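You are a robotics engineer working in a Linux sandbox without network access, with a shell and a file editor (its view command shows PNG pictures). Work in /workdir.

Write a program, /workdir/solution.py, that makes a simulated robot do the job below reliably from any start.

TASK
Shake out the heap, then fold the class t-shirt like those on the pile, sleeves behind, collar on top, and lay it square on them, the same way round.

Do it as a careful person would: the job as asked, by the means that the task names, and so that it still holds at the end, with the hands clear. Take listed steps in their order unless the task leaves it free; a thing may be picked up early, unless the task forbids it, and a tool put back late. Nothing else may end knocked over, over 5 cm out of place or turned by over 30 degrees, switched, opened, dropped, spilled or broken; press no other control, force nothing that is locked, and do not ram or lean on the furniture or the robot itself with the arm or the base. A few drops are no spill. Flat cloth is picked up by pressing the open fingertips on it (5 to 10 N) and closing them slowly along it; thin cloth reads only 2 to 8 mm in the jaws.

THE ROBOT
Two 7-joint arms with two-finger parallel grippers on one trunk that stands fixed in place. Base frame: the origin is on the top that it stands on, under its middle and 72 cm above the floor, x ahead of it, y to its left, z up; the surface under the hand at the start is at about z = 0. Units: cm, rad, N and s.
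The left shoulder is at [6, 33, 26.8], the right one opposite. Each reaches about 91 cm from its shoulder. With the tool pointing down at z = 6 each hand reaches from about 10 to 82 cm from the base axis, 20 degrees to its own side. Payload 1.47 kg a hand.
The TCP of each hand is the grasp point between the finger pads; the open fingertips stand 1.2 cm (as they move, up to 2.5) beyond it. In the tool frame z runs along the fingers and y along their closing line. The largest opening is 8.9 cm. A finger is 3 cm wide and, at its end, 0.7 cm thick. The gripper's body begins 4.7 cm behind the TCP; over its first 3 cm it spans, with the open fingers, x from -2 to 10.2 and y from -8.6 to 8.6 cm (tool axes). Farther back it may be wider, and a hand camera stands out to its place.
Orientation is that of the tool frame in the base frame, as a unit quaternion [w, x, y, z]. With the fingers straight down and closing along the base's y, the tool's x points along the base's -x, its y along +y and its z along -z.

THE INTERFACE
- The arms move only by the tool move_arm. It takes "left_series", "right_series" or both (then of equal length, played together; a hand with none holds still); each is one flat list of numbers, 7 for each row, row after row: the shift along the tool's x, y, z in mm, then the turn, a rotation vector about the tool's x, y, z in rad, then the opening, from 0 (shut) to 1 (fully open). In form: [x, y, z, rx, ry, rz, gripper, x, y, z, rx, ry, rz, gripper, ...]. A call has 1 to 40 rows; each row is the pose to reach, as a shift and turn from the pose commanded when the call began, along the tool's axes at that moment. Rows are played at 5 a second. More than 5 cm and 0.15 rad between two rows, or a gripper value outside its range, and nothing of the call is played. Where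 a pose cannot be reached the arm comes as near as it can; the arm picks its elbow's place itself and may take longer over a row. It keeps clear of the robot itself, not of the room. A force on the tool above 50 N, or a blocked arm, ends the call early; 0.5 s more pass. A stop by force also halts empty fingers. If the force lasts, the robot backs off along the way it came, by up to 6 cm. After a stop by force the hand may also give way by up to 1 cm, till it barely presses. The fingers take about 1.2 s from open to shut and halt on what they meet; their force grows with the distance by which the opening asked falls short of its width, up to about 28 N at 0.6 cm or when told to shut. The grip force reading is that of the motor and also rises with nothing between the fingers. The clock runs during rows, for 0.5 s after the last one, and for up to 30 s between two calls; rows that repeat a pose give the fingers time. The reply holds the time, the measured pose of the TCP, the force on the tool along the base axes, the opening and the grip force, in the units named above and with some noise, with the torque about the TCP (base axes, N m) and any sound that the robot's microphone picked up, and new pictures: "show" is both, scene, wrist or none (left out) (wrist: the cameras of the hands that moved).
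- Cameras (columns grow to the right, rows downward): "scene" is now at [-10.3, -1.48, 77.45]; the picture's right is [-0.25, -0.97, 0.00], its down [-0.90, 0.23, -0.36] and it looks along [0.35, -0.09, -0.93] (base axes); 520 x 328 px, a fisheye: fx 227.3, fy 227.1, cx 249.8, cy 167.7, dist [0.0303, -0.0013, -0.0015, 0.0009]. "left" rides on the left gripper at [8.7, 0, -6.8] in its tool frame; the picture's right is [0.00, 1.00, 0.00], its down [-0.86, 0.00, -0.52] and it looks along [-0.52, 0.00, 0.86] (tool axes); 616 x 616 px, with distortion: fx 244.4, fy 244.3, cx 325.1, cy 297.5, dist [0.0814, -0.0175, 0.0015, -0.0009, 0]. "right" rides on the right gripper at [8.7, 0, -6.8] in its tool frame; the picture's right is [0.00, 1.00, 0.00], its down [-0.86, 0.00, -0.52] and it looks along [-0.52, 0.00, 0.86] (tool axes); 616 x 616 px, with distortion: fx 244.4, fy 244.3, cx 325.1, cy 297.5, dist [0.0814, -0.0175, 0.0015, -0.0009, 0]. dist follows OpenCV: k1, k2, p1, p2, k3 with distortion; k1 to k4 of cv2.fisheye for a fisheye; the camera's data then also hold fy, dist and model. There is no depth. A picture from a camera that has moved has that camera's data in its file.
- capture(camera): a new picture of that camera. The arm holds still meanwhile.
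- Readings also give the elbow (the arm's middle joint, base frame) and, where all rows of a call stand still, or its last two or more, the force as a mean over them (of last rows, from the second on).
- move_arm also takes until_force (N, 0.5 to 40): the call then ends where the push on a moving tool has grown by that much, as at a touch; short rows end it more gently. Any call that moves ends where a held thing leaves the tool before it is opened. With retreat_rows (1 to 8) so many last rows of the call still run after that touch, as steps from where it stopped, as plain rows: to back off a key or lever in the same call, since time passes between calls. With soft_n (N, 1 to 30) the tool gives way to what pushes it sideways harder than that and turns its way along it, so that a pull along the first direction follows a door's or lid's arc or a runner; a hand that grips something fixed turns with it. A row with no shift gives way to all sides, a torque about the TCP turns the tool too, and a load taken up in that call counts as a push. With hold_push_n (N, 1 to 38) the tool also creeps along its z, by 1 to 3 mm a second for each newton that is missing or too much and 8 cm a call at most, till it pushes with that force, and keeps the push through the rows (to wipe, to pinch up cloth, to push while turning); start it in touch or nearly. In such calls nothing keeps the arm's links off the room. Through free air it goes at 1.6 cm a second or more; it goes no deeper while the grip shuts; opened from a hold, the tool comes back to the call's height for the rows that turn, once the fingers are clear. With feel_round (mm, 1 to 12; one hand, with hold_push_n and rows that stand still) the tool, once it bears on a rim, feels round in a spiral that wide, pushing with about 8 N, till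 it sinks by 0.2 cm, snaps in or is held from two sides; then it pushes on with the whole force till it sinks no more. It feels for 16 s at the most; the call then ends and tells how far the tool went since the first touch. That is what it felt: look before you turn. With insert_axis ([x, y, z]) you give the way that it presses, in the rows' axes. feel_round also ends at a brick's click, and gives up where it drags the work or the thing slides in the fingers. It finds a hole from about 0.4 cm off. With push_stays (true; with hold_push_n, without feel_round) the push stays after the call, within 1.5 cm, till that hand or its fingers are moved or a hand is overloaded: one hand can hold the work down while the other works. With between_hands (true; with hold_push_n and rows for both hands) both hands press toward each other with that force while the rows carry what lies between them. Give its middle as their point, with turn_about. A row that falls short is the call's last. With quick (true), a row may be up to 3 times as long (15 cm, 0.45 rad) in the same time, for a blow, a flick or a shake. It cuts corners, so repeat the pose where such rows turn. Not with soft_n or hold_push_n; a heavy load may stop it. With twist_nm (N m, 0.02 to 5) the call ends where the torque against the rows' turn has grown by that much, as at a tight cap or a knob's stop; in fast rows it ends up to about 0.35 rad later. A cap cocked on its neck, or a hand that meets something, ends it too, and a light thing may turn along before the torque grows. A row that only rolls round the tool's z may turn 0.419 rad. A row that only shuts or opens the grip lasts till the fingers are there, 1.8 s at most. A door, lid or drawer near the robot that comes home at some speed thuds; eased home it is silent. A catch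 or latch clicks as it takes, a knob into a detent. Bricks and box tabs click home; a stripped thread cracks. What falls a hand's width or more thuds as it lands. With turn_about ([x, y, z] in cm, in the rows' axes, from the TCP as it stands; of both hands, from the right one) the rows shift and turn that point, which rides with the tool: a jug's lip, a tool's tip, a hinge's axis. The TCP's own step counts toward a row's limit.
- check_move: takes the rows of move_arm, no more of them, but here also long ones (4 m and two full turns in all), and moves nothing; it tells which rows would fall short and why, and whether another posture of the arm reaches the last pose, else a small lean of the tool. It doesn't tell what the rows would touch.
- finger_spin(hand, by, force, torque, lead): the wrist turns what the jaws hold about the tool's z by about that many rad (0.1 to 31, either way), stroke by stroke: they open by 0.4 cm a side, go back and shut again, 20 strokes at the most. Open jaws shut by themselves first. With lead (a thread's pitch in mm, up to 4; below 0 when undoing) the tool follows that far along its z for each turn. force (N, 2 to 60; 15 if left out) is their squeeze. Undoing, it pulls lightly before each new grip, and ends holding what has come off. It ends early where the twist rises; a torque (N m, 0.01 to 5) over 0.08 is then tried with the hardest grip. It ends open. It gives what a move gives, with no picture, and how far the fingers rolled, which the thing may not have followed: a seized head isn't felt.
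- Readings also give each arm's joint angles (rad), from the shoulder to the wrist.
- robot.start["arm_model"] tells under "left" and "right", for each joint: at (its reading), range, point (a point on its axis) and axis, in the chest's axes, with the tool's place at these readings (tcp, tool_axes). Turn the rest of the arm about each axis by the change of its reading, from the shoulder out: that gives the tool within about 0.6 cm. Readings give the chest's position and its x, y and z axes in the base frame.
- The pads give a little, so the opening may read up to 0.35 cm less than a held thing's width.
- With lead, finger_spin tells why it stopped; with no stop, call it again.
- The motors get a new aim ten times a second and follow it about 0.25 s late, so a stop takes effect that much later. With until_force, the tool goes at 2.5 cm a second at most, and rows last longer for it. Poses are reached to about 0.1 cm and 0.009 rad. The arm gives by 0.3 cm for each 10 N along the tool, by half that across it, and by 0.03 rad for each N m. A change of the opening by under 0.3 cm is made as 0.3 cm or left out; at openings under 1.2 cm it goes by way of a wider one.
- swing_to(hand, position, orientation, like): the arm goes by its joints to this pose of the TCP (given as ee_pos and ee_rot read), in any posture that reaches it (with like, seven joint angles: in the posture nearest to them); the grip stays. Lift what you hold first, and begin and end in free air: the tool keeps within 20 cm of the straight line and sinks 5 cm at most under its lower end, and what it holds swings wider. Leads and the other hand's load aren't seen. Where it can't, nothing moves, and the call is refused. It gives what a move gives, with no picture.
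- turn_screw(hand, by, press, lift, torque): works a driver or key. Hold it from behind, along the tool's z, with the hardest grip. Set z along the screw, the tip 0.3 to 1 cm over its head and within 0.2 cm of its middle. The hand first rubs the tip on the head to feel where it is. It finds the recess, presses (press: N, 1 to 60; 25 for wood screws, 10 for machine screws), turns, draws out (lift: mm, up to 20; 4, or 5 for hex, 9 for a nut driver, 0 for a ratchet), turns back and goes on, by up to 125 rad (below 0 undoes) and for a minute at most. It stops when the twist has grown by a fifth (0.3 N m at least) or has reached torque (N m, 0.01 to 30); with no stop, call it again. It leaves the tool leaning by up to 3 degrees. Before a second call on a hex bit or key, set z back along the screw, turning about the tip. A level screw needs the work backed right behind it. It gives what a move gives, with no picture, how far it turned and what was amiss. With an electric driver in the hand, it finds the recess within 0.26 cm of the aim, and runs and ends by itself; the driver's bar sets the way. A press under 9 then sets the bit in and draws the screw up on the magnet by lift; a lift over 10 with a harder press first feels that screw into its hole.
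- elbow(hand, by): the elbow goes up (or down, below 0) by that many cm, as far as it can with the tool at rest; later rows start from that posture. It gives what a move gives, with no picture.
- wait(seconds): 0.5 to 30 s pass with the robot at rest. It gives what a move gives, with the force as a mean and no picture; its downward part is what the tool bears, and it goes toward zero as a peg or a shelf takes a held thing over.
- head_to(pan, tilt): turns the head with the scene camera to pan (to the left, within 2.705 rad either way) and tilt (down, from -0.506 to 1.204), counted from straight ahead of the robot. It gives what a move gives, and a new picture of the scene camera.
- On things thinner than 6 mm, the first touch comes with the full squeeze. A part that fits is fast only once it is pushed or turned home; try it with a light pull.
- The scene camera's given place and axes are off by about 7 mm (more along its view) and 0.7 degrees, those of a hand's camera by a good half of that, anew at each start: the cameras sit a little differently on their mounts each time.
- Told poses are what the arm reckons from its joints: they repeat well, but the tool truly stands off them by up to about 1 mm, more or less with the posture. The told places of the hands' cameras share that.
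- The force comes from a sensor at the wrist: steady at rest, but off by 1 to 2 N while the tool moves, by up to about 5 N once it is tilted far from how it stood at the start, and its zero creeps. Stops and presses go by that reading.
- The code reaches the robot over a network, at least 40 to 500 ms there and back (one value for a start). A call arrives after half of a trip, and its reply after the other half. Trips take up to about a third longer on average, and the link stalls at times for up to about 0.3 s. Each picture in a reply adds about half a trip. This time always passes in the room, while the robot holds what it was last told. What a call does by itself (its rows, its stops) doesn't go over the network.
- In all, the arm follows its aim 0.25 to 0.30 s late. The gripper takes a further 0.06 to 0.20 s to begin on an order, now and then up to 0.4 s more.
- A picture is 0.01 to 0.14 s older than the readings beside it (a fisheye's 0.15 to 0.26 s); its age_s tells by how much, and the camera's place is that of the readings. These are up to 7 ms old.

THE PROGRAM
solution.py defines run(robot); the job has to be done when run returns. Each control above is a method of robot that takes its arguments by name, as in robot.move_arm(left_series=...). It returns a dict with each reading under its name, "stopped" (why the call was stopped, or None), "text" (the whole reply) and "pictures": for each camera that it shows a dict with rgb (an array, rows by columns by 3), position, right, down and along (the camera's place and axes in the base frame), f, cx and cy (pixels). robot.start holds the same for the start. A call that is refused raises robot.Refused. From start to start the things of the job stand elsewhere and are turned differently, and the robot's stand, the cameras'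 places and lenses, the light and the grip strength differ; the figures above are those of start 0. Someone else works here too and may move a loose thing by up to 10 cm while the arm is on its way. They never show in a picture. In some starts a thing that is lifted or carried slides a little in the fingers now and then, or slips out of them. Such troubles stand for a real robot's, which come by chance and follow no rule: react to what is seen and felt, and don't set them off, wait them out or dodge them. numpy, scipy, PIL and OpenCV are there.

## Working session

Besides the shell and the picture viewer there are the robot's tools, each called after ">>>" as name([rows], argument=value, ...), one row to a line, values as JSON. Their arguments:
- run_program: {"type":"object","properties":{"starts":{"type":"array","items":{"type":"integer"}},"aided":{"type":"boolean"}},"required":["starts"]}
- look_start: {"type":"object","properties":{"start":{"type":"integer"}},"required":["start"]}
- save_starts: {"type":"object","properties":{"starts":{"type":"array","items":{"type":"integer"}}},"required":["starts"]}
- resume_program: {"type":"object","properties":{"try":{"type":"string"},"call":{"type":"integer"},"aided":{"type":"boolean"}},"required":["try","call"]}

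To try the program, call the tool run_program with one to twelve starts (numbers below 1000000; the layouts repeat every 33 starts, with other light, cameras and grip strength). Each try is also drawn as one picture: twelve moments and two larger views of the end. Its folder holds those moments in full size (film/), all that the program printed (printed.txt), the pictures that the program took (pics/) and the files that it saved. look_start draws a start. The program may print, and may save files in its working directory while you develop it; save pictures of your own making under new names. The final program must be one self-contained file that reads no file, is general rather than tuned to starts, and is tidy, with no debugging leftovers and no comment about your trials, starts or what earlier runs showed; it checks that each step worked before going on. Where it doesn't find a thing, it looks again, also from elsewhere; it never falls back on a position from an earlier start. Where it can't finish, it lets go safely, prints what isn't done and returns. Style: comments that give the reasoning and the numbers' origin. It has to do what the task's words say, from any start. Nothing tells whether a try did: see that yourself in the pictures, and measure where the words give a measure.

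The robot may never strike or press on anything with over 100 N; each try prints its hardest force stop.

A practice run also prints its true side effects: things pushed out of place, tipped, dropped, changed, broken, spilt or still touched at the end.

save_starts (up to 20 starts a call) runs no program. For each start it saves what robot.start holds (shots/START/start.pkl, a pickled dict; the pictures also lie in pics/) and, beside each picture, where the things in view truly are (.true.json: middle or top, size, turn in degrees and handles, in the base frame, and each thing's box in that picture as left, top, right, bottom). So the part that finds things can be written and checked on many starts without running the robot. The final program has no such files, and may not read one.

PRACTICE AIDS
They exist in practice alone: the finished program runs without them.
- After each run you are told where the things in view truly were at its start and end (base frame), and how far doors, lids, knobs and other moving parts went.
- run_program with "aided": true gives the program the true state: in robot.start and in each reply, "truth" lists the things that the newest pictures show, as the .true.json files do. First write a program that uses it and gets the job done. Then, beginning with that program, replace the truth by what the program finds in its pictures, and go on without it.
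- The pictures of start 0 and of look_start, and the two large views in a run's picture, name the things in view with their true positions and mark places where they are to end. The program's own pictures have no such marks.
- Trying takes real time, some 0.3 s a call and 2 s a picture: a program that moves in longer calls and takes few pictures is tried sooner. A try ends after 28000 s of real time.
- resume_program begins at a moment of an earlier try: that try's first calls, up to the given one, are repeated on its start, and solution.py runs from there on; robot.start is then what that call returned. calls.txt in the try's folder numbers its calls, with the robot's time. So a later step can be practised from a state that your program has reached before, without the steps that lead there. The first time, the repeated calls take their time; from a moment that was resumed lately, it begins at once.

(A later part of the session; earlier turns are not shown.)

```bash
cd /workdir; ls; wc src/*.py dev/*; cat src/a_base.py src/b_sight.py src/c_room.py
```

```text
dev
old
pics
runs
shots
solution.py
src
start0
state
v
   193   1041   7889 src/a_base.py
   107    570   4963 src/b_sight.py
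   303   2231  17293 src/c_room.py
   275   1887  14700 src/d_hands.py
   136    870   7719 src/e_eyes.py
   193   1395  11413 src/f_open.py
   146   1256   9265 src/g_lay.py
    69    544   4119 src/h_fold.py
   157   1136   9478 src/i_pile.py
    64    254   3678 dev/base0.py
    23     51   1091 dev/cam.py
     9     53    549 dev/cat.py
    91    728   6034 dev/dbg.py
   100   1187   7878 dev/e10.py
    84    967   6118 dev/e11.py
    23    126   1135 dev/e12.py
     5     20    208 dev/e13.py
    75    700   5111 dev/e7.py
    45    409   3024 dev/e8.py
    72    747   5195 dev/e9.py
    34     88   1616 dev/kin.py
    23     99   1570 dev/lay.py
     3     74    442 dev/lg.sh
   105    410   7495 dev/mock.py
     7     93    798 dev/mocks.sh
     9     41    592 dev/mont.py
    33    135   1960 dev/pl.py
    18    128   1598 dev/pl2.py
    13     71   1091 dev/raw.py
    18     45    852 dev/sheet.py
    27     88   1655 dev/sw.py
    14     32    680 dev/t1.py
    24     51   1159 dev/t2.py
    25     74   1448 dev/t3.py
    11     35    658 dev/t4.py
     6     34    561 dev/t5.py
    24     44   2243 dev/tabs.pkl
    15     60   1178 dev/top.py
    12     34    584 dev/tops.py
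    10     53    663 dev/vs.py
    10     81    604 dev/x0.py
    46    562   3969 dev/x1.py
    46    608   3898 dev/x1_flap.py
     2     58    349 dev/xl.sh
  2705  19170 164523 total
import numpy as np
import cv2
from scipy import ndimage, optimize
from scipy.spatial.transform import Rotation

UP = np.array([0.0, 0.0, 1.0])
HANDS = ("left", "right")
OTHER = {"left": "right", "right": "left"}
SIDES = {"left": 1, "right": -1}
SHOULDER = {"left": np.array([6.0, 33.0, 26.8]), "right": np.array([6.0, -33.0, 26.8])}
MAX_OPENING = 8.9
QUARTERS = np.arange(4) * np.pi / 2


def unit(v):
    v = np.asarray(v, float)
    return v / (np.linalg.norm(v, axis=-1, keepdims=True) + 1e-12)


def wrap(angle):
    return (angle + np.pi) % (2 * np.pi) - np.pi


def heading(v):
    v = np.asarray(v, float)
    return np.arctan2(v[..., 1], v[..., 0])


def along(angle):
    return np.stack([np.cos(angle), np.sin(angle)], -1)


def left_of(v):
    v = np.asarray(v, float)
    return np.stack([-v[..., 1], v[..., 0]], -1)


def at_height(xy, z):
    xy = np.asarray(xy, float)[..., :2]
    return np.concatenate([xy, np.broadcast_to(np.asarray(z, float)[..., None], xy.shape[:-1] + (1,))], -1)


# ---------------------------------------------------------------- cameras

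def project(pic, points):
    """Pixels of base-frame points, and whether the picture shows them."""
    d = np.asarray(points, float) - pic["position"]
    x, y, z = d @ pic["right"], d @ pic["down"], d @ pic["along"]
    k = pic["dist"]
    if pic["model"] == "fisheye":
        r = np.hypot(x, y) + 1e-9
        angle = np.arctan2(r, z)
        bent = angle * np.polyval([k[3], k[2], k[1], k[0], 1.0], angle ** 2)
        u, v = x / r * bent, y / r * bent
        seen = angle < 1.05  # the lens goes black a little beyond this
    else:
        a, b = x / np.maximum(z, 1e-3), y / np.maximum(z, 1e-3)
        r2 = a * a + b * b
        gain = np.polyval([k[4], k[1], k[0], 1.0], r2)
        u = a * gain + 2 * k[2] * a * b + k[3] * (r2 + 2 * a * a)
        v = b * gain + k[2] * (r2 + 2 * b * b) + 2 * k[3] * a * b
        seen = (z > 0.1) & (r2 < 3.2)  # the picture's corners; beyond, the polynomial turns back
    px = np.stack([pic["f"] * u + pic["cx"], pic["fy"] * v + pic["cy"]], -1)
    rows, cols = pic["rgb"].shape[:2]
    seen &= (px[..., 0] > 1) & (px[..., 0] < cols - 2) & (px[..., 1] > 1) & (px[..., 1] < rows - 2)
    return px, seen


# ---------------------------------------------------------------- poses

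# A pose is seven numbers: the fingertips' place (z is that of their lowest edge), the heading of the
# hand's camera side, the lean (the way the fingertips are swung out, in rad) and the opening in cm.
# A way is an array of poses.
TIP, Z, TURN, LEAN, OPENING = slice(0, 3), 2, 3, slice(4, 6), 6
FINGER = 2.7  # from the TCP to the ends of the nearly shut fingers


def pose(tip=(0.0, 0.0, 0.0), turn=0.0, lean=(0.0, 0.0), opening=0.0):
    parts = [np.asarray(tip, float), np.asarray(turn, float)[..., None],
             np.asarray(lean, float), np.asarray(opening, float)[..., None]]
    shape = np.broadcast_shapes(*(part.shape[:-1] for part in parts))
    return np.concatenate([np.broadcast_to(part, shape + part.shape[-1:]) for part in parts], -1)


def changed(q, **parts):
    return pose(**{"tip": q[..., TIP], "turn": q[..., TURN], "lean": q[..., LEAN], "opening": q[..., OPENING], **parts})


def resampled(way, times):
    """The way's poses at fractional row numbers."""
    return np.stack([np.interp(times, np.arange(len(way)), column) for column in np.transpose(way)], -1)


def finer(way, parts):
    return resampled(way, np.arange((len(way) - 1) * parts + 1) / parts)


def fingers(q):
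    """The way the fingers point."""
    tilt = np.linalg.norm(q[..., LEAN], axis=-1)
    return at_height(unit(q[..., LEAN]) * np.sin(tilt)[..., None], -np.cos(tilt))


def tool_frame(q):
    """The TCP and the tool's axes; a leaning finger, 3 by 0.7 cm at its end, stands on an edge."""
    x = at_height(along(q[..., TURN]), 0)
    upright = np.stack([x, np.cross(x, UP), np.broadcast_to(-UP, x.shape)], -1)
    tilt = Rotation.from_rotvec(at_height(-left_of(q[..., LEAN]), 0).reshape(-1, 3)).as_matrix()
    axes = tilt.reshape(upright.shape) @ upright
    edge = np.abs(axes[..., 2, :2]) @ [[1.5], [0.7]]
    return q[..., TIP] - FINGER * axes[..., 2] + UP * edge, axes


def flange(q):
    """Where the hand's axis meets the arm, 24.7 cm behind the TCP in the arm model."""
    return q[..., TIP] - (FINGER + 24.7) * fingers(q)


def bearing(hand, p):
    return heading(np.asarray(p, float)[..., :2] - SHOULDER[hand][:2])


def roll(hand, q):
    """The last joint's angle: it reads zero with the camera facing away from the shoulder."""
    return q[..., TURN] - bearing(hand, flange(q))


def facing(hand, way):
    """The way with whole turns added to its headings, so that the last joint stays in mid-range."""
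    rolls = roll(hand, way)
    middle = (rolls.max(-1, keepdims=True) + rolls.min(-1, keepdims=True)) / 2
    return changed(way, turn=way[..., TURN] + wrap(middle) - middle)


class Arms:
    """Moves the hands through poses given in the base frame."""

    def __init__(self, robot):
        self.robot, self.now = robot, robot.start
        self.asked = {h: self.now[h + "_grip_width"] for h in HANDS}

    def call(self, name, **arguments):
        self.now = getattr(self.robot, name)(**arguments)
        return self.now

    def width(self, hand):
        return self.now[hand + "_grip_width"]

    def measured(self, hand):
        w, x, y, z = self.now[hand + "_ee_rot"]
        return np.array(self.now[hand + "_ee_pos"], float), Rotation.from_quat([x, y, z, w]).as_matrix()

    def where(self, hand):
        p, axes = self.measured(hand)
        lean = unit(axes[:2, 2]) * np.arccos(np.clip(-axes[2, 2], -1, 1))
        upright = Rotation.from_rotvec(at_height(left_of(lean), 0)).as_matrix() @ axes
        q = pose(p, heading(upright[:, 0]), lean, self.asked[hand])
        q[TIP] += p - tool_frame(q)[0]
        # The last joint tells which of the headings a full turn apart the wrist is really at.
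        q[TURN] += 2 * np.pi * np.round((self.now[hand + "_joint angles"][6] * SIDES[hand] - roll(hand, q)) / (2 * np.pi))
        return q

    def series(self, rows):
        """Rows of poses as move_arm takes them."""
        series = {}
        for hand, way in rows.items():
            (p, axes), (places, turned) = self.measured(hand), tool_frame(way)
            numbers = np.c_[10 * (places - p) @ axes, Rotation.from_matrix(axes.T @ turned).as_rotvec(),
                            np.clip(way[:, OPENING] / MAX_OPENING, 0, 1)]
            series[hand + "_series"] = numbers.round(4).ravel().tolist()
        return series

    def play(self, rows, **options):
        """Sends rows as they are; False where the robot stopped."""
        rows = {h: np.array(way) for h, way in rows.items()}
        for first in range(0, max(map(len, rows.values())), 40):
            part = {h: way[first:first + 40] for h, way in rows.items()}
            self.asked.update({h: way[-1, OPENING] for h, way in part.items()})
            if self.call("move_arm", **self.series(part), **options)["stopped"]:
                return False
        return True

    def go(self, ways, step=4.3, **options):
        """Plays the hands' ways together, at most step cm a row and within move_arm's limits."""
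        ways = {h: np.vstack([self.where(h), way]) for h, way in ways.items()}
        legs = np.diff(list(ways.values()), axis=1)
        turns = np.linalg.norm(legs[..., TURN:OPENING], axis=-1) / (0.4 if options.get("quick") else 0.135)
        counts = np.ceil(np.maximum(np.linalg.norm(legs[..., TIP], axis=-1) / step, turns).max(0) + 1e-6)
        times = np.concatenate([leg + np.arange(1, count + 1) / count for leg, count in enumerate(counts)])
        return self.play({h: resampled(way, times) for h, way in ways.items()}, **options)

    def picture(self, camera):
        return self.robot.capture(camera=camera)["pictures"][camera]


# ---------------------------------------------------------------- seeing from above

class Grid:
    """Square cells on the table's plane; arrays over it are indexed [x, y]."""

    def __init__(self, middle, half, cell):
        self.cell, self.corner = cell, np.asarray(middle, float)[:2] - half
        steps = np.arange(0, 2 * half, cell)
        self.xy = self.corner + np.stack(np.meshgrid(steps, steps, indexing="ij"), -1)

    def read(self, array, xy, outside=0.0):
        """The array's values at places, interpolated."""
        index = np.moveaxis((np.asarray(xy, float)[..., :2] - self.corner) / self.cell, -1, 0)
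        flat = ndimage.map_coordinates(array.astype(np.float32), index.reshape(2, -1), order=1, cval=outside)
        return flat.reshape(index.shape[1:])


def log_colours(pic, points):
    """log(R/G), log(B/G) and log(G) where the points show; the ratios hardly change with the light."""
    px, seen = project(pic, points)
    px = np.where(seen[..., None], px, 0).astype(np.float32)
    smooth = cv2.GaussianBlur(pic["rgb"].astype(np.float32), (0, 0), 0.7)
    r, g, b = np.moveaxis(np.log(cv2.remap(smooth, px[..., 0], px[..., 1], cv2.INTER_LINEAR) + 3), -1, 0)
    return np.stack([r - g, b - g, g], -1), seen


def behind(eye, points, balls):
    """Which points the balls (x, y, z, radius) hide from the eye."""
    rays = unit(points - eye).astype(np.float32)
    hidden = np.zeros(rays.shape[:-1], bool)
    for ball in balls:
        distance = np.linalg.norm(ball[:3] - eye)
        if distance > ball[3]:
            hidden |= rays @ ((ball[:3] - eye) / distance) > np.sqrt(1 - (ball[3] / distance) ** 2)
    return hidden


class View:
    """The cloth around a place as seen from above, put together from pictures."""

    def __init__(self, sights, middle, height=0.5, half=34.0, cell=0.25, pile=None):
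        """sights: (picture, balls that stand in its way), the best first."""
        self.grid = Grid(middle, half, cell)
        points = at_height(self.grid.xy, height)
        self.colours, self.seen = np.zeros(points.shape, np.float32), np.zeros(points.shape[:2], bool)
        for pic, balls in sights:
            colours, seen = log_colours(pic, points)
            seen &= ~behind(pic["position"], points, balls) & ~self.seen
            if pile:
                seen &= ~pile.hides(pic["position"], points)
            if pic["model"] != "fisheye":
                # The fingertips reach up to 25 rows below the middle of a hand camera's picture.
                seen &= project(pic, points)[0][..., 1] < pic["cy"] + 20
            self.colours[seen] = colours[seen]
            self.seen |= seen
        self.teal = self.seen & is_cloth(self.colours)

    def pieces(self, allowed=True):
        """The pieces of cloth larger than a palm, their prints included."""
        labels, _ = ndimage.label(ndimage.binary_opening(self.teal & allowed))
        large = [k for k, cells in enumerate(np.bincount(labels.ravel())) if k and cells * self.grid.cell ** 2 > 60]
        return [ndimage.binary_fill_holes((labels == k) | (self.orange() & hull(labels == k))) for k in large]

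    def orange(self):
        """The print is redder and much less blue than the table's wood."""
        wood = np.median(self.colours[self.seen & ~self.teal & ndimage.binary_dilation(self.teal, iterations=24)], 0)
        off = self.colours - wood
        return ndimage.binary_opening(self.seen & (off[..., 0] > 0.1) & (off[..., 1] < -0.2) & (off[..., 2] > -0.65))

    def shows_print(self):
        return len(self.picture) * self.grid.cell ** 2 > 8

    def area(self, mask):
        return np.count_nonzero(mask) * self.grid.cell ** 2


def hull(mask):
    filled = np.zeros(mask.shape, np.uint8)
    if mask.any():
        cv2.fillConvexPoly(filled, cv2.convexHull(cv2.findNonZero(mask.astype(np.uint8))), 1)
    return filled > 0


def corner(points, outward):
    """The cloth's last point in a direction, and the way out through it."""
    depth = points @ unit(outward)
    ends = points[depth > depth.max() - 0.4]
    tip = ends[np.linalg.norm(ends - points[np.argmax(depth)], axis=1) < 4].mean(0)
    return tip, unit(tip - points[np.linalg.norm(points - tip, axis=1) < 4].mean(0))


def farthest(points, place):
    return corner(points, points[np.argmax(np.linalg.norm(points - place[:2], axis=1))] - place[:2])


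def box(points):
    """Middle, heading of the long side, length and width of the least rectangle round points."""
    middle, sides, degrees = cv2.minAreaRect(points.astype(np.float32))
    return np.array(middle), np.radians(degrees + 90 * (sides[1] > sides[0])), max(sides), min(sides)


def edges(points, stations):
    """The least and the greatest second coordinate of points at these first coordinates."""
    rows = [points[np.abs(points[:, 0] - station) < 0.6, 1] for station in stations]
    return np.transpose([(row.min(), row.max()) if len(row) else (np.nan, np.nan) for row in rows])


# ---------------------------------------------------------------- the robot's bulk

# From the arm model: shoulder to elbow, elbow to wrist, and the wrist's offset from the hand's axis.
UPPER_ARM, FOREARM, WRIST_OFFSET = 29.8, 35.1, 7.6
# Balls (tool axes, radius) that cover the fingers, the gripper's body, the camera and the flange.
HAND_BALLS = np.array([[0, 0, -1, 2.6], [0, 4.6, -7.5, 3.4], [0, -4.6, -7.5, 3.4], [7.5, 0, -7.5, 3.6], [0, 3, -13, 4.2],
                       [0, -3, -13, 4.2], [5, 0, -12, 3.4], [0, 0, -19, 5.0], [0, 0, -24.7, 5.2]])
# The head stands on a post, a bar along x some 10 cm up, and a thin mast that leans back.
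< truncated lines 367-395 >
..., q))]


def arm_balls(hand, q):
    """Balls (x, y, z, radius) over an arm with its elbow up."""
    (tcp, axes), shoulder, joint = tool_frame(q), SHOULDER[hand], wrist(hand, q)
    outward, slope = along(bearing(hand, joint)), elbow_up(hand, joint)[0]
    elbow = shoulder + UPPER_ARM * at_height(outward * np.cos(slope)[..., None], np.sin(slope))
    aside = at_height(left_of(outward), 0)
    links = [joint + (elbow - joint) * t for t in (0, 0.25, 0.5, 0.75, 1)] + [elbow + (shoulder - elbow) / 3]
    # The shoulder's housing bulges to the sides.
    links += [shoulder + (elbow - shoulder) * t + aside * b for t, b in ((1 / 3, 5), (1 / 3, -5), (0, 3.5), (0, -3.5))]
    links += [np.broadcast_to(at_height(shoulder, z), tcp.shape) for z in (17, 9, 2)]
    radii = np.r_[HAND_BALLS[:, 3], 5.5, 5.5, 6, 6, 7, 7, [7.5] * 4, [PEDESTAL_RADIUS] * 3]
    middles = np.concatenate([tcp[..., None, :] + HAND_BALLS[:, :3] @ np.swapaxes(axes, -1, -2), np.stack(links, -2)], -2)
    return np.concatenate([middles, np.broadcast_to(radii[:, None], middles.shape[:-1] + (1,))], -1).astype(np.float32)


def gap(balls, others):
    """The least distance between two sets of balls."""
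    a, b = balls[..., :3], np.swapaxes(others[..., :3], -1, -2).astype(np.float32)
    squares = np.sum(a * a, -1, keepdims=True) + np.sum(b * b, -2, keepdims=True) - 2 * (a @ b)
    return ((np.sqrt(np.abs(squares)) - others[..., None, :, 3].astype(np.float32)).min(-1) - balls[..., 3]).min(-1)


def reaching(hand, q):
    """The poses with the fingers swung outward where the upright hand would not get that far."""
    lack = np.linalg.norm(wrist(hand, q) - SHOULDER[hand], axis=-1) - (UPPER_ARM + FOREARM - 6)
    tilt = np.clip(lack / 20, 0, np.interp(q[..., Z], [1, 10], [0.25, 0.7]))  # 1 rad gains about 20 cm
    return changed(q, lean=q[..., LEAN] + tilt[..., None] * along(bearing(hand, q)))


# ---------------------------------------------------------------- the table

def is_cloth(colours):
    """The shirts are teal, with far less red than green; wood, robot and print have more."""
    return colours[..., 0] < -0.25


class Table:
    """The table's top as a rectangle, and which of its sides have something higher beside them."""

    OVERHANG = 3.0  # a counter's slab may stand out over the table by about 2 cm

    def __init__(self, views):
        """views: (picture of the head camera, balls of the robot as it stood)."""
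        grid = Grid((0, 0), 110, 1.0)
        points = at_height(grid.xy, 0)
        # The robot stands on the table, so the strips beside its mast show the table's colour.
        sample = (np.abs(grid.xy[..., 0]) < 12) & (np.abs(np.abs(grid.xy[..., 1]) - 15) < 6)
        wood, shown, bright = (np.zeros(sample.shape) for _ in range(3))
        for pic, balls in views:
            colours, seen = log_colours(pic, points)
            seen &= ~behind(pic["position"], points, balls) & ~ndimage.binary_dilation(is_cloth(colours), iterations=3)
            if np.count_nonzero(sample & seen) < 30:
                continue
            off = colours - np.median(colours[sample & seen], 0)
            wood += seen & np.all(np.abs(off) < [0.07, 0.1, 0.45], -1)
            bright += seen & (off[..., 2] > -0.2)
            shown += seen
        known = shown > 0
        labels, _ = ndimage.label(ndimage.binary_opening(wood > 0.4 * shown, np.ones((3, 3))))
        places, is_top = grid.xy[known], (np.isin(labels, labels[sample]) & (labels > 0))[known]
        angle = max(np.arange(0, np.pi / 2, 0.05), key=lambda a: self.fit(places[::5], is_top[::5], a)[0])
        angle = max(angle + np.arange(-0.04, 0.045, 0.008), key=lambda a: self.fit(places, is_top, a)[0])
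        self.normals = along(angle + np.arange(4) * np.pi / 2)
        self.limits = self.fit(places, is_top, angle)[1]
        self.walls = []
        beyond = places @ self.normals.T - self.limits
        for side in range(4):
            abreast, out = np.delete(beyond, side, 1).max(1) < -3, beyond[:, side]
            # Floor and cupboard fronts are dark. A higher top is bright, and from the head it
            # appears some 15 cm farther out than it stands.
            band = abreast & (out > 12) & (out < 30)
            if band.any() and np.mean(bright[known][band] > 0) > 0.7:
                self.walls.append(side)
                # Only a narrow dark gap parts it from the table, and its colour may be much the same.
                for back in np.arange(-10, 0, 0.5):
                    strip = abreast & (np.abs(out - back) < 0.5)
                    if np.count_nonzero(strip) > 15 and is_top[strip].mean() < 0.55:
                        self.limits[side] += back
                        break

    @staticmethod
    def fit(places, is_top, angle):
        """The sides, one after the other, go where they take in most table and least else."""
        out = places @ along(angle + np.arange(4) * np.pi / 2).T
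        votes, limits = np.where(is_top, 1.0, -1.0), np.full(4, 28.0)
        for side in list(range(4)) * 2:
            inside = np.all(np.delete(out - limits, side, 1) < 0, 1)
            sums = np.cumsum(np.histogram(out[inside, side], np.arange(0, 150, 0.5), weights=votes[inside])[0])
            limits[side] = 0.5 * (np.argmax(sums) + 1)
        return votes[np.all(out < limits, 1)].sum(), limits

    def inside(self, xy):
        """Distance to the nearest edge, below zero off the table."""
        return (self.limits - np.asarray(xy)[..., :2] @ self.normals.T).min(-1)

    def onto(self, xy):
        """The nearest place where the fingertips still stand on the table."""
        return xy - np.maximum(xy @ self.normals.T - self.limits + 2, 0) @ self.normals

    def from_walls(self, xy):
        distances = self.limits - self.OVERHANG - np.asarray(xy)[..., :2] @ self.normals.T
        return distances[..., self.walls].min(-1, initial=99.0)


# ---------------------------------------------------------------- finding room

class Frame:
    """A place and heading on the table, or arrays of them; local points are (ahead, to the left, up)."""

    def __init__(self, origin, angle):
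        self.origin, self.angle = np.asarray(origin, float)[..., :2], np.asarray(angle, float)

    def __getitem__(self, which):
        return Frame(self.origin[which], self.angle[which])

    def place(self, local):
        local = np.asarray(local, float)
        spread = (...,) + (None,) * (local.ndim - 1) + (slice(None),)
        ahead = along(self.angle)[spread]
        xy = self.origin[spread] + ahead * local[..., :1] + left_of(ahead) * local[..., 1:2]
        return xy if local.shape[-1] == 2 else at_height(xy, local[..., 2])

    def local(self, xy):
        off, ahead = np.asarray(xy, float)[..., :2] - self.origin, along(self.angle)
        return np.stack([off @ ahead, off @ left_of(ahead)], -1)

    def ways(self, local):
        """The hands' local ways in the base frame."""
        turned = Frame(0 * self.origin, self.angle)
        return {h: facing(h, pose(self.place(way[:, TIP]), way[:, TURN] + self.angle[..., None],
                                  turned.place(way[:, LEAN]), way[:, OPENING])) for h, way in local.items()}


class Pile:
    """The top of the pile; its frame lies in the middle and heads toward the collar."""

    def __init__(self, frame, length, width, height):
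        self.frame, self.length, self.width, self.height = frame, length, width, height

    def outside(self, xy):
        """Distance from the pile's outline, below zero over the pile."""
        off = np.abs(self.frame.local(xy)) - [self.length / 2, self.width / 2]
        return np.linalg.norm(np.maximum(off, 0), axis=-1) + np.minimum(off.max(-1), 0)

    def hides(self, eye, points):
        """Which points lie under or behind the pile, seen from the eye; its lower shirts may stand out 1 cm."""
        rays = (eye - points) / (eye[2] - points[..., 2:])
        return np.any([self.outside(points + rays * np.maximum(z - points[..., 2:], 0)) < 1.2
                       for z in np.linspace(0, self.height, 4)], 0)


class Room:
    """Margins in cm: above zero, a hand or a piece of cloth has room where it is to go."""

    def __init__(self, table):
        self.table, self.pile = table, None

    def for_arm(self, hand, q, balls):
        radius, bottom = balls[..., 3], balls[..., 2] - balls[..., 3]
        # Over a wall the edge is free from 22 cm up; farther in, things may stand up to 42 cm.
        wall = self.table.from_walls(balls) - radius + np.interp(bottom, [20, 24, 34, 40, 44], [0, 10, 15, 16, 60])
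        below = bottom
        if self.pile:
            beside, above = np.maximum(self.pile.outside(balls), 0), np.maximum(balls[..., 2] - self.pile.height, 0)
            below = np.minimum(below, np.hypot(beside, above) - radius)
        joint = wrist(hand, q)
        span, inward = np.linalg.norm(joint - SHOULDER[hand], axis=-1), -SIDES[hand] * bearing(hand, joint)
        return [wall[..., SWINGING].min(-1), below[..., 1:ON_HAND.stop].min(-1),
                gap(balls[..., ON_HAND, :], MAST_BALLS), gap(balls[..., ON_HAND.stop:SWINGING.stop, :], MAST_BALLS),
                gap(balls[..., ON_HAND, :], balls[..., ON_BASE.start + 2:, :]) + 1,
                # The wrist keeps 2.5 cm short of a stretched arm, and the elbow folds no nearer than 10.5 cm.
                np.minimum(UPPER_ARM + FOREARM - 2.5 - span, span - 10.5),
                # The first joint ends at 3.05 rad, and the arm gets behind the robot on the mast's side only.
                30 * np.minimum(2.95 - inward, 1.6 + inward),
                20 * (2.85 - np.abs(roll(hand, q))),  # the last joint's range
                20 * (1.2 - np.linalg.norm(q[..., LEAN], axis=-1))]

    def for_arms(self, ways):
        """The margins of each kind, along the last axis; a hand that is left out counts as parked."""
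        balls = {h: arm_balls(h, way) for h, way in ways.items()}
        margins = [margin for h, way in ways.items() for margin in self.for_arm(h, way, balls[h])]
        for h in ways:
            parked = np.array([[*SHOULDER[OTHER[h]][:2], z, r] for z, r in ((5, 7), (16, 7), (27, 11), (37, 12))])
            margins.append(gap(balls[h][..., SWINGING, :], balls.get(OTHER[h], parked)) - 1.5)  # move_arm's own distance
        return np.stack(np.broadcast_arrays(*margins), -1)

    def for_sliding(self, xy):
        """Cloth that is pushed along flat keeps on the table and off the walls, the robot's feet and the pile."""
        margins = [self.table.from_walls(xy) + Table.OVERHANG - 1, self.table.inside(xy) + 2,
                   np.linalg.norm(xy, axis=-1) - POST_RADIUS, self.pile.outside(xy) - 0.5]
        return np.minimum.reduce(margins + [np.linalg.norm(xy - SHOULDER[h][:2], axis=-1) - PEDESTAL_RADIUS for h in HANDS])

    def for_hanging(self, xy):
        """Hanging cloth also meets the bar under the mast, and it swings."""
        from_bar = np.hypot(xy[..., 0] - np.clip(xy[..., 0], -7.5, 3.5), xy[..., 1]) - 4.5
        margins = [self.table.from_walls(xy) + Table.OVERHANG - 1, self.pile.outside(xy) - 4,
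                   np.minimum(from_bar, 4 * from_bar)]  # the bar is narrow, but cloth cannot pass through it
        return np.minimum.reduce(margins + [np.linalg.norm(xy - SHOULDER[h][:2], axis=-1) - 7 for h in HANDS])

    def for_laying(self, xy):
        return np.minimum(self.for_hanging(xy), self.table.inside(xy) + 1)

    def for_stage(self, frames, options):
        """The best margin among options, each {hand: local way}."""
        return np.max([self.for_arms({h: reaching(h, way) for h, way in frames.ways(option).items()}).min((-1, -2))
                       for option in options], 0)

    def best_frame(self, fit, heart, stages, middle, within, cost, enough=4.0):
        """Where a piece of work has most room at least cost; its local point heart lies near middle.

        fit gives the cloth's margin for frames; each stage is a list of options for the hands.
        """
        def rate(frames):
            penalty, margin = cost(frames), np.minimum(fit(frames), enough)
            for count, options in zip([1000] + [300] * len(stages), stages):
                keep = np.argsort(penalty - margin, kind="stable")[:count]
                frames, penalty = frames[keep], penalty[keep]
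                margin = np.minimum(margin[keep], self.for_stage(frames, options))
            order = np.argsort(penalty - margin, kind="stable")
            return frames[order], margin[order]

        def spread(middles, angles, shifts, turns):
            off = np.stack(np.meshgrid(shifts, shifts, turns, indexing="ij"), -1).reshape(-1, 3)
            angles = (angles[:, None] + off[:, 2]).ravel()
            return Frame((middles[:, None] + off[:, :2]).reshape(-1, 2) - Frame((0, 0), angles).place(heart), angles)

        frames, _ = rate(spread(np.array([middle[:2]], float), np.zeros(1),
                                np.arange(-within, within + 1, 4.0), np.arange(0, 2 * np.pi, np.pi / 12)))
        frames, margin = rate(spread(frames[:8].place(heart), frames.angle[:8], [-1.4, 0, 1.4], [-0.1, -0.05, 0, 0.05, 0.1]))
        return frames[0], float(margin[0])


def ease(ways, margins, give, enough):
    """Bends the hands' ways smoothly till they have enough room; returns them and the price of the bending.

    give: for each pose, the shift and rise (cm), the turn, and the lean toward the camera's side and
    across it (rad) that are each worth 1 cm of room.
    """
    seed = np.array(list(ways.values()))
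    count, ahead = seed.shape[1], along(seed[..., TURN])
    shift, rise, turn, pitch, side = np.broadcast_to(give, (count, 5)).T[..., None]
    kinds = [pose(shift * [1, 0, 0]), pose(shift * [0, 1, 0]), pose(rise * UP), pose(turn=turn[:, 0]),
             pose(lean=pitch * ahead), pose(lean=side * left_of(ahead))]
    moves = np.array([kind * only[:, None, None] for kind in kinds if kind.any() for only in np.eye(len(ways))])
    knots = min(count, 8)
    bumps = np.exp(-(np.linspace(0, knots - 1, count)[:, None] - np.arange(knots)) ** 2)

    def bent(amounts):
        return seed + np.einsum("mhsd,sm->hsd", moves, bumps @ amounts.reshape(knots, -1))

    def lack(plans):
        return np.maximum(enough - margins(dict(zip(ways, np.moveaxis(plans, -3, 0)))), 0)

    def slopes(amounts):
        # A pose's room depends on that pose alone, so one trial for each kind of move serves all poses.
        lacks = lack(bent(amounts) + 0.03 * np.r_[0 * moves[:1], moves])
        by_knot = np.einsum("msg,sk->sgkm", (lacks[1:] - lacks[0]) / 0.03, bumps)
        return np.vstack([by_knot.reshape(-1, len(amounts)), np.eye(len(amounts))])

    amounts = optimize.least_squares(lambda a: np.r_[lack(bent(a)).ravel(), a], np.zeros(knots * len(moves)),
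                                     slopes, max_nfev=14, ftol=0.02).x
    return dict(zip(ways, bent(amounts))), float(np.sum(amounts ** 2) / knots)
```

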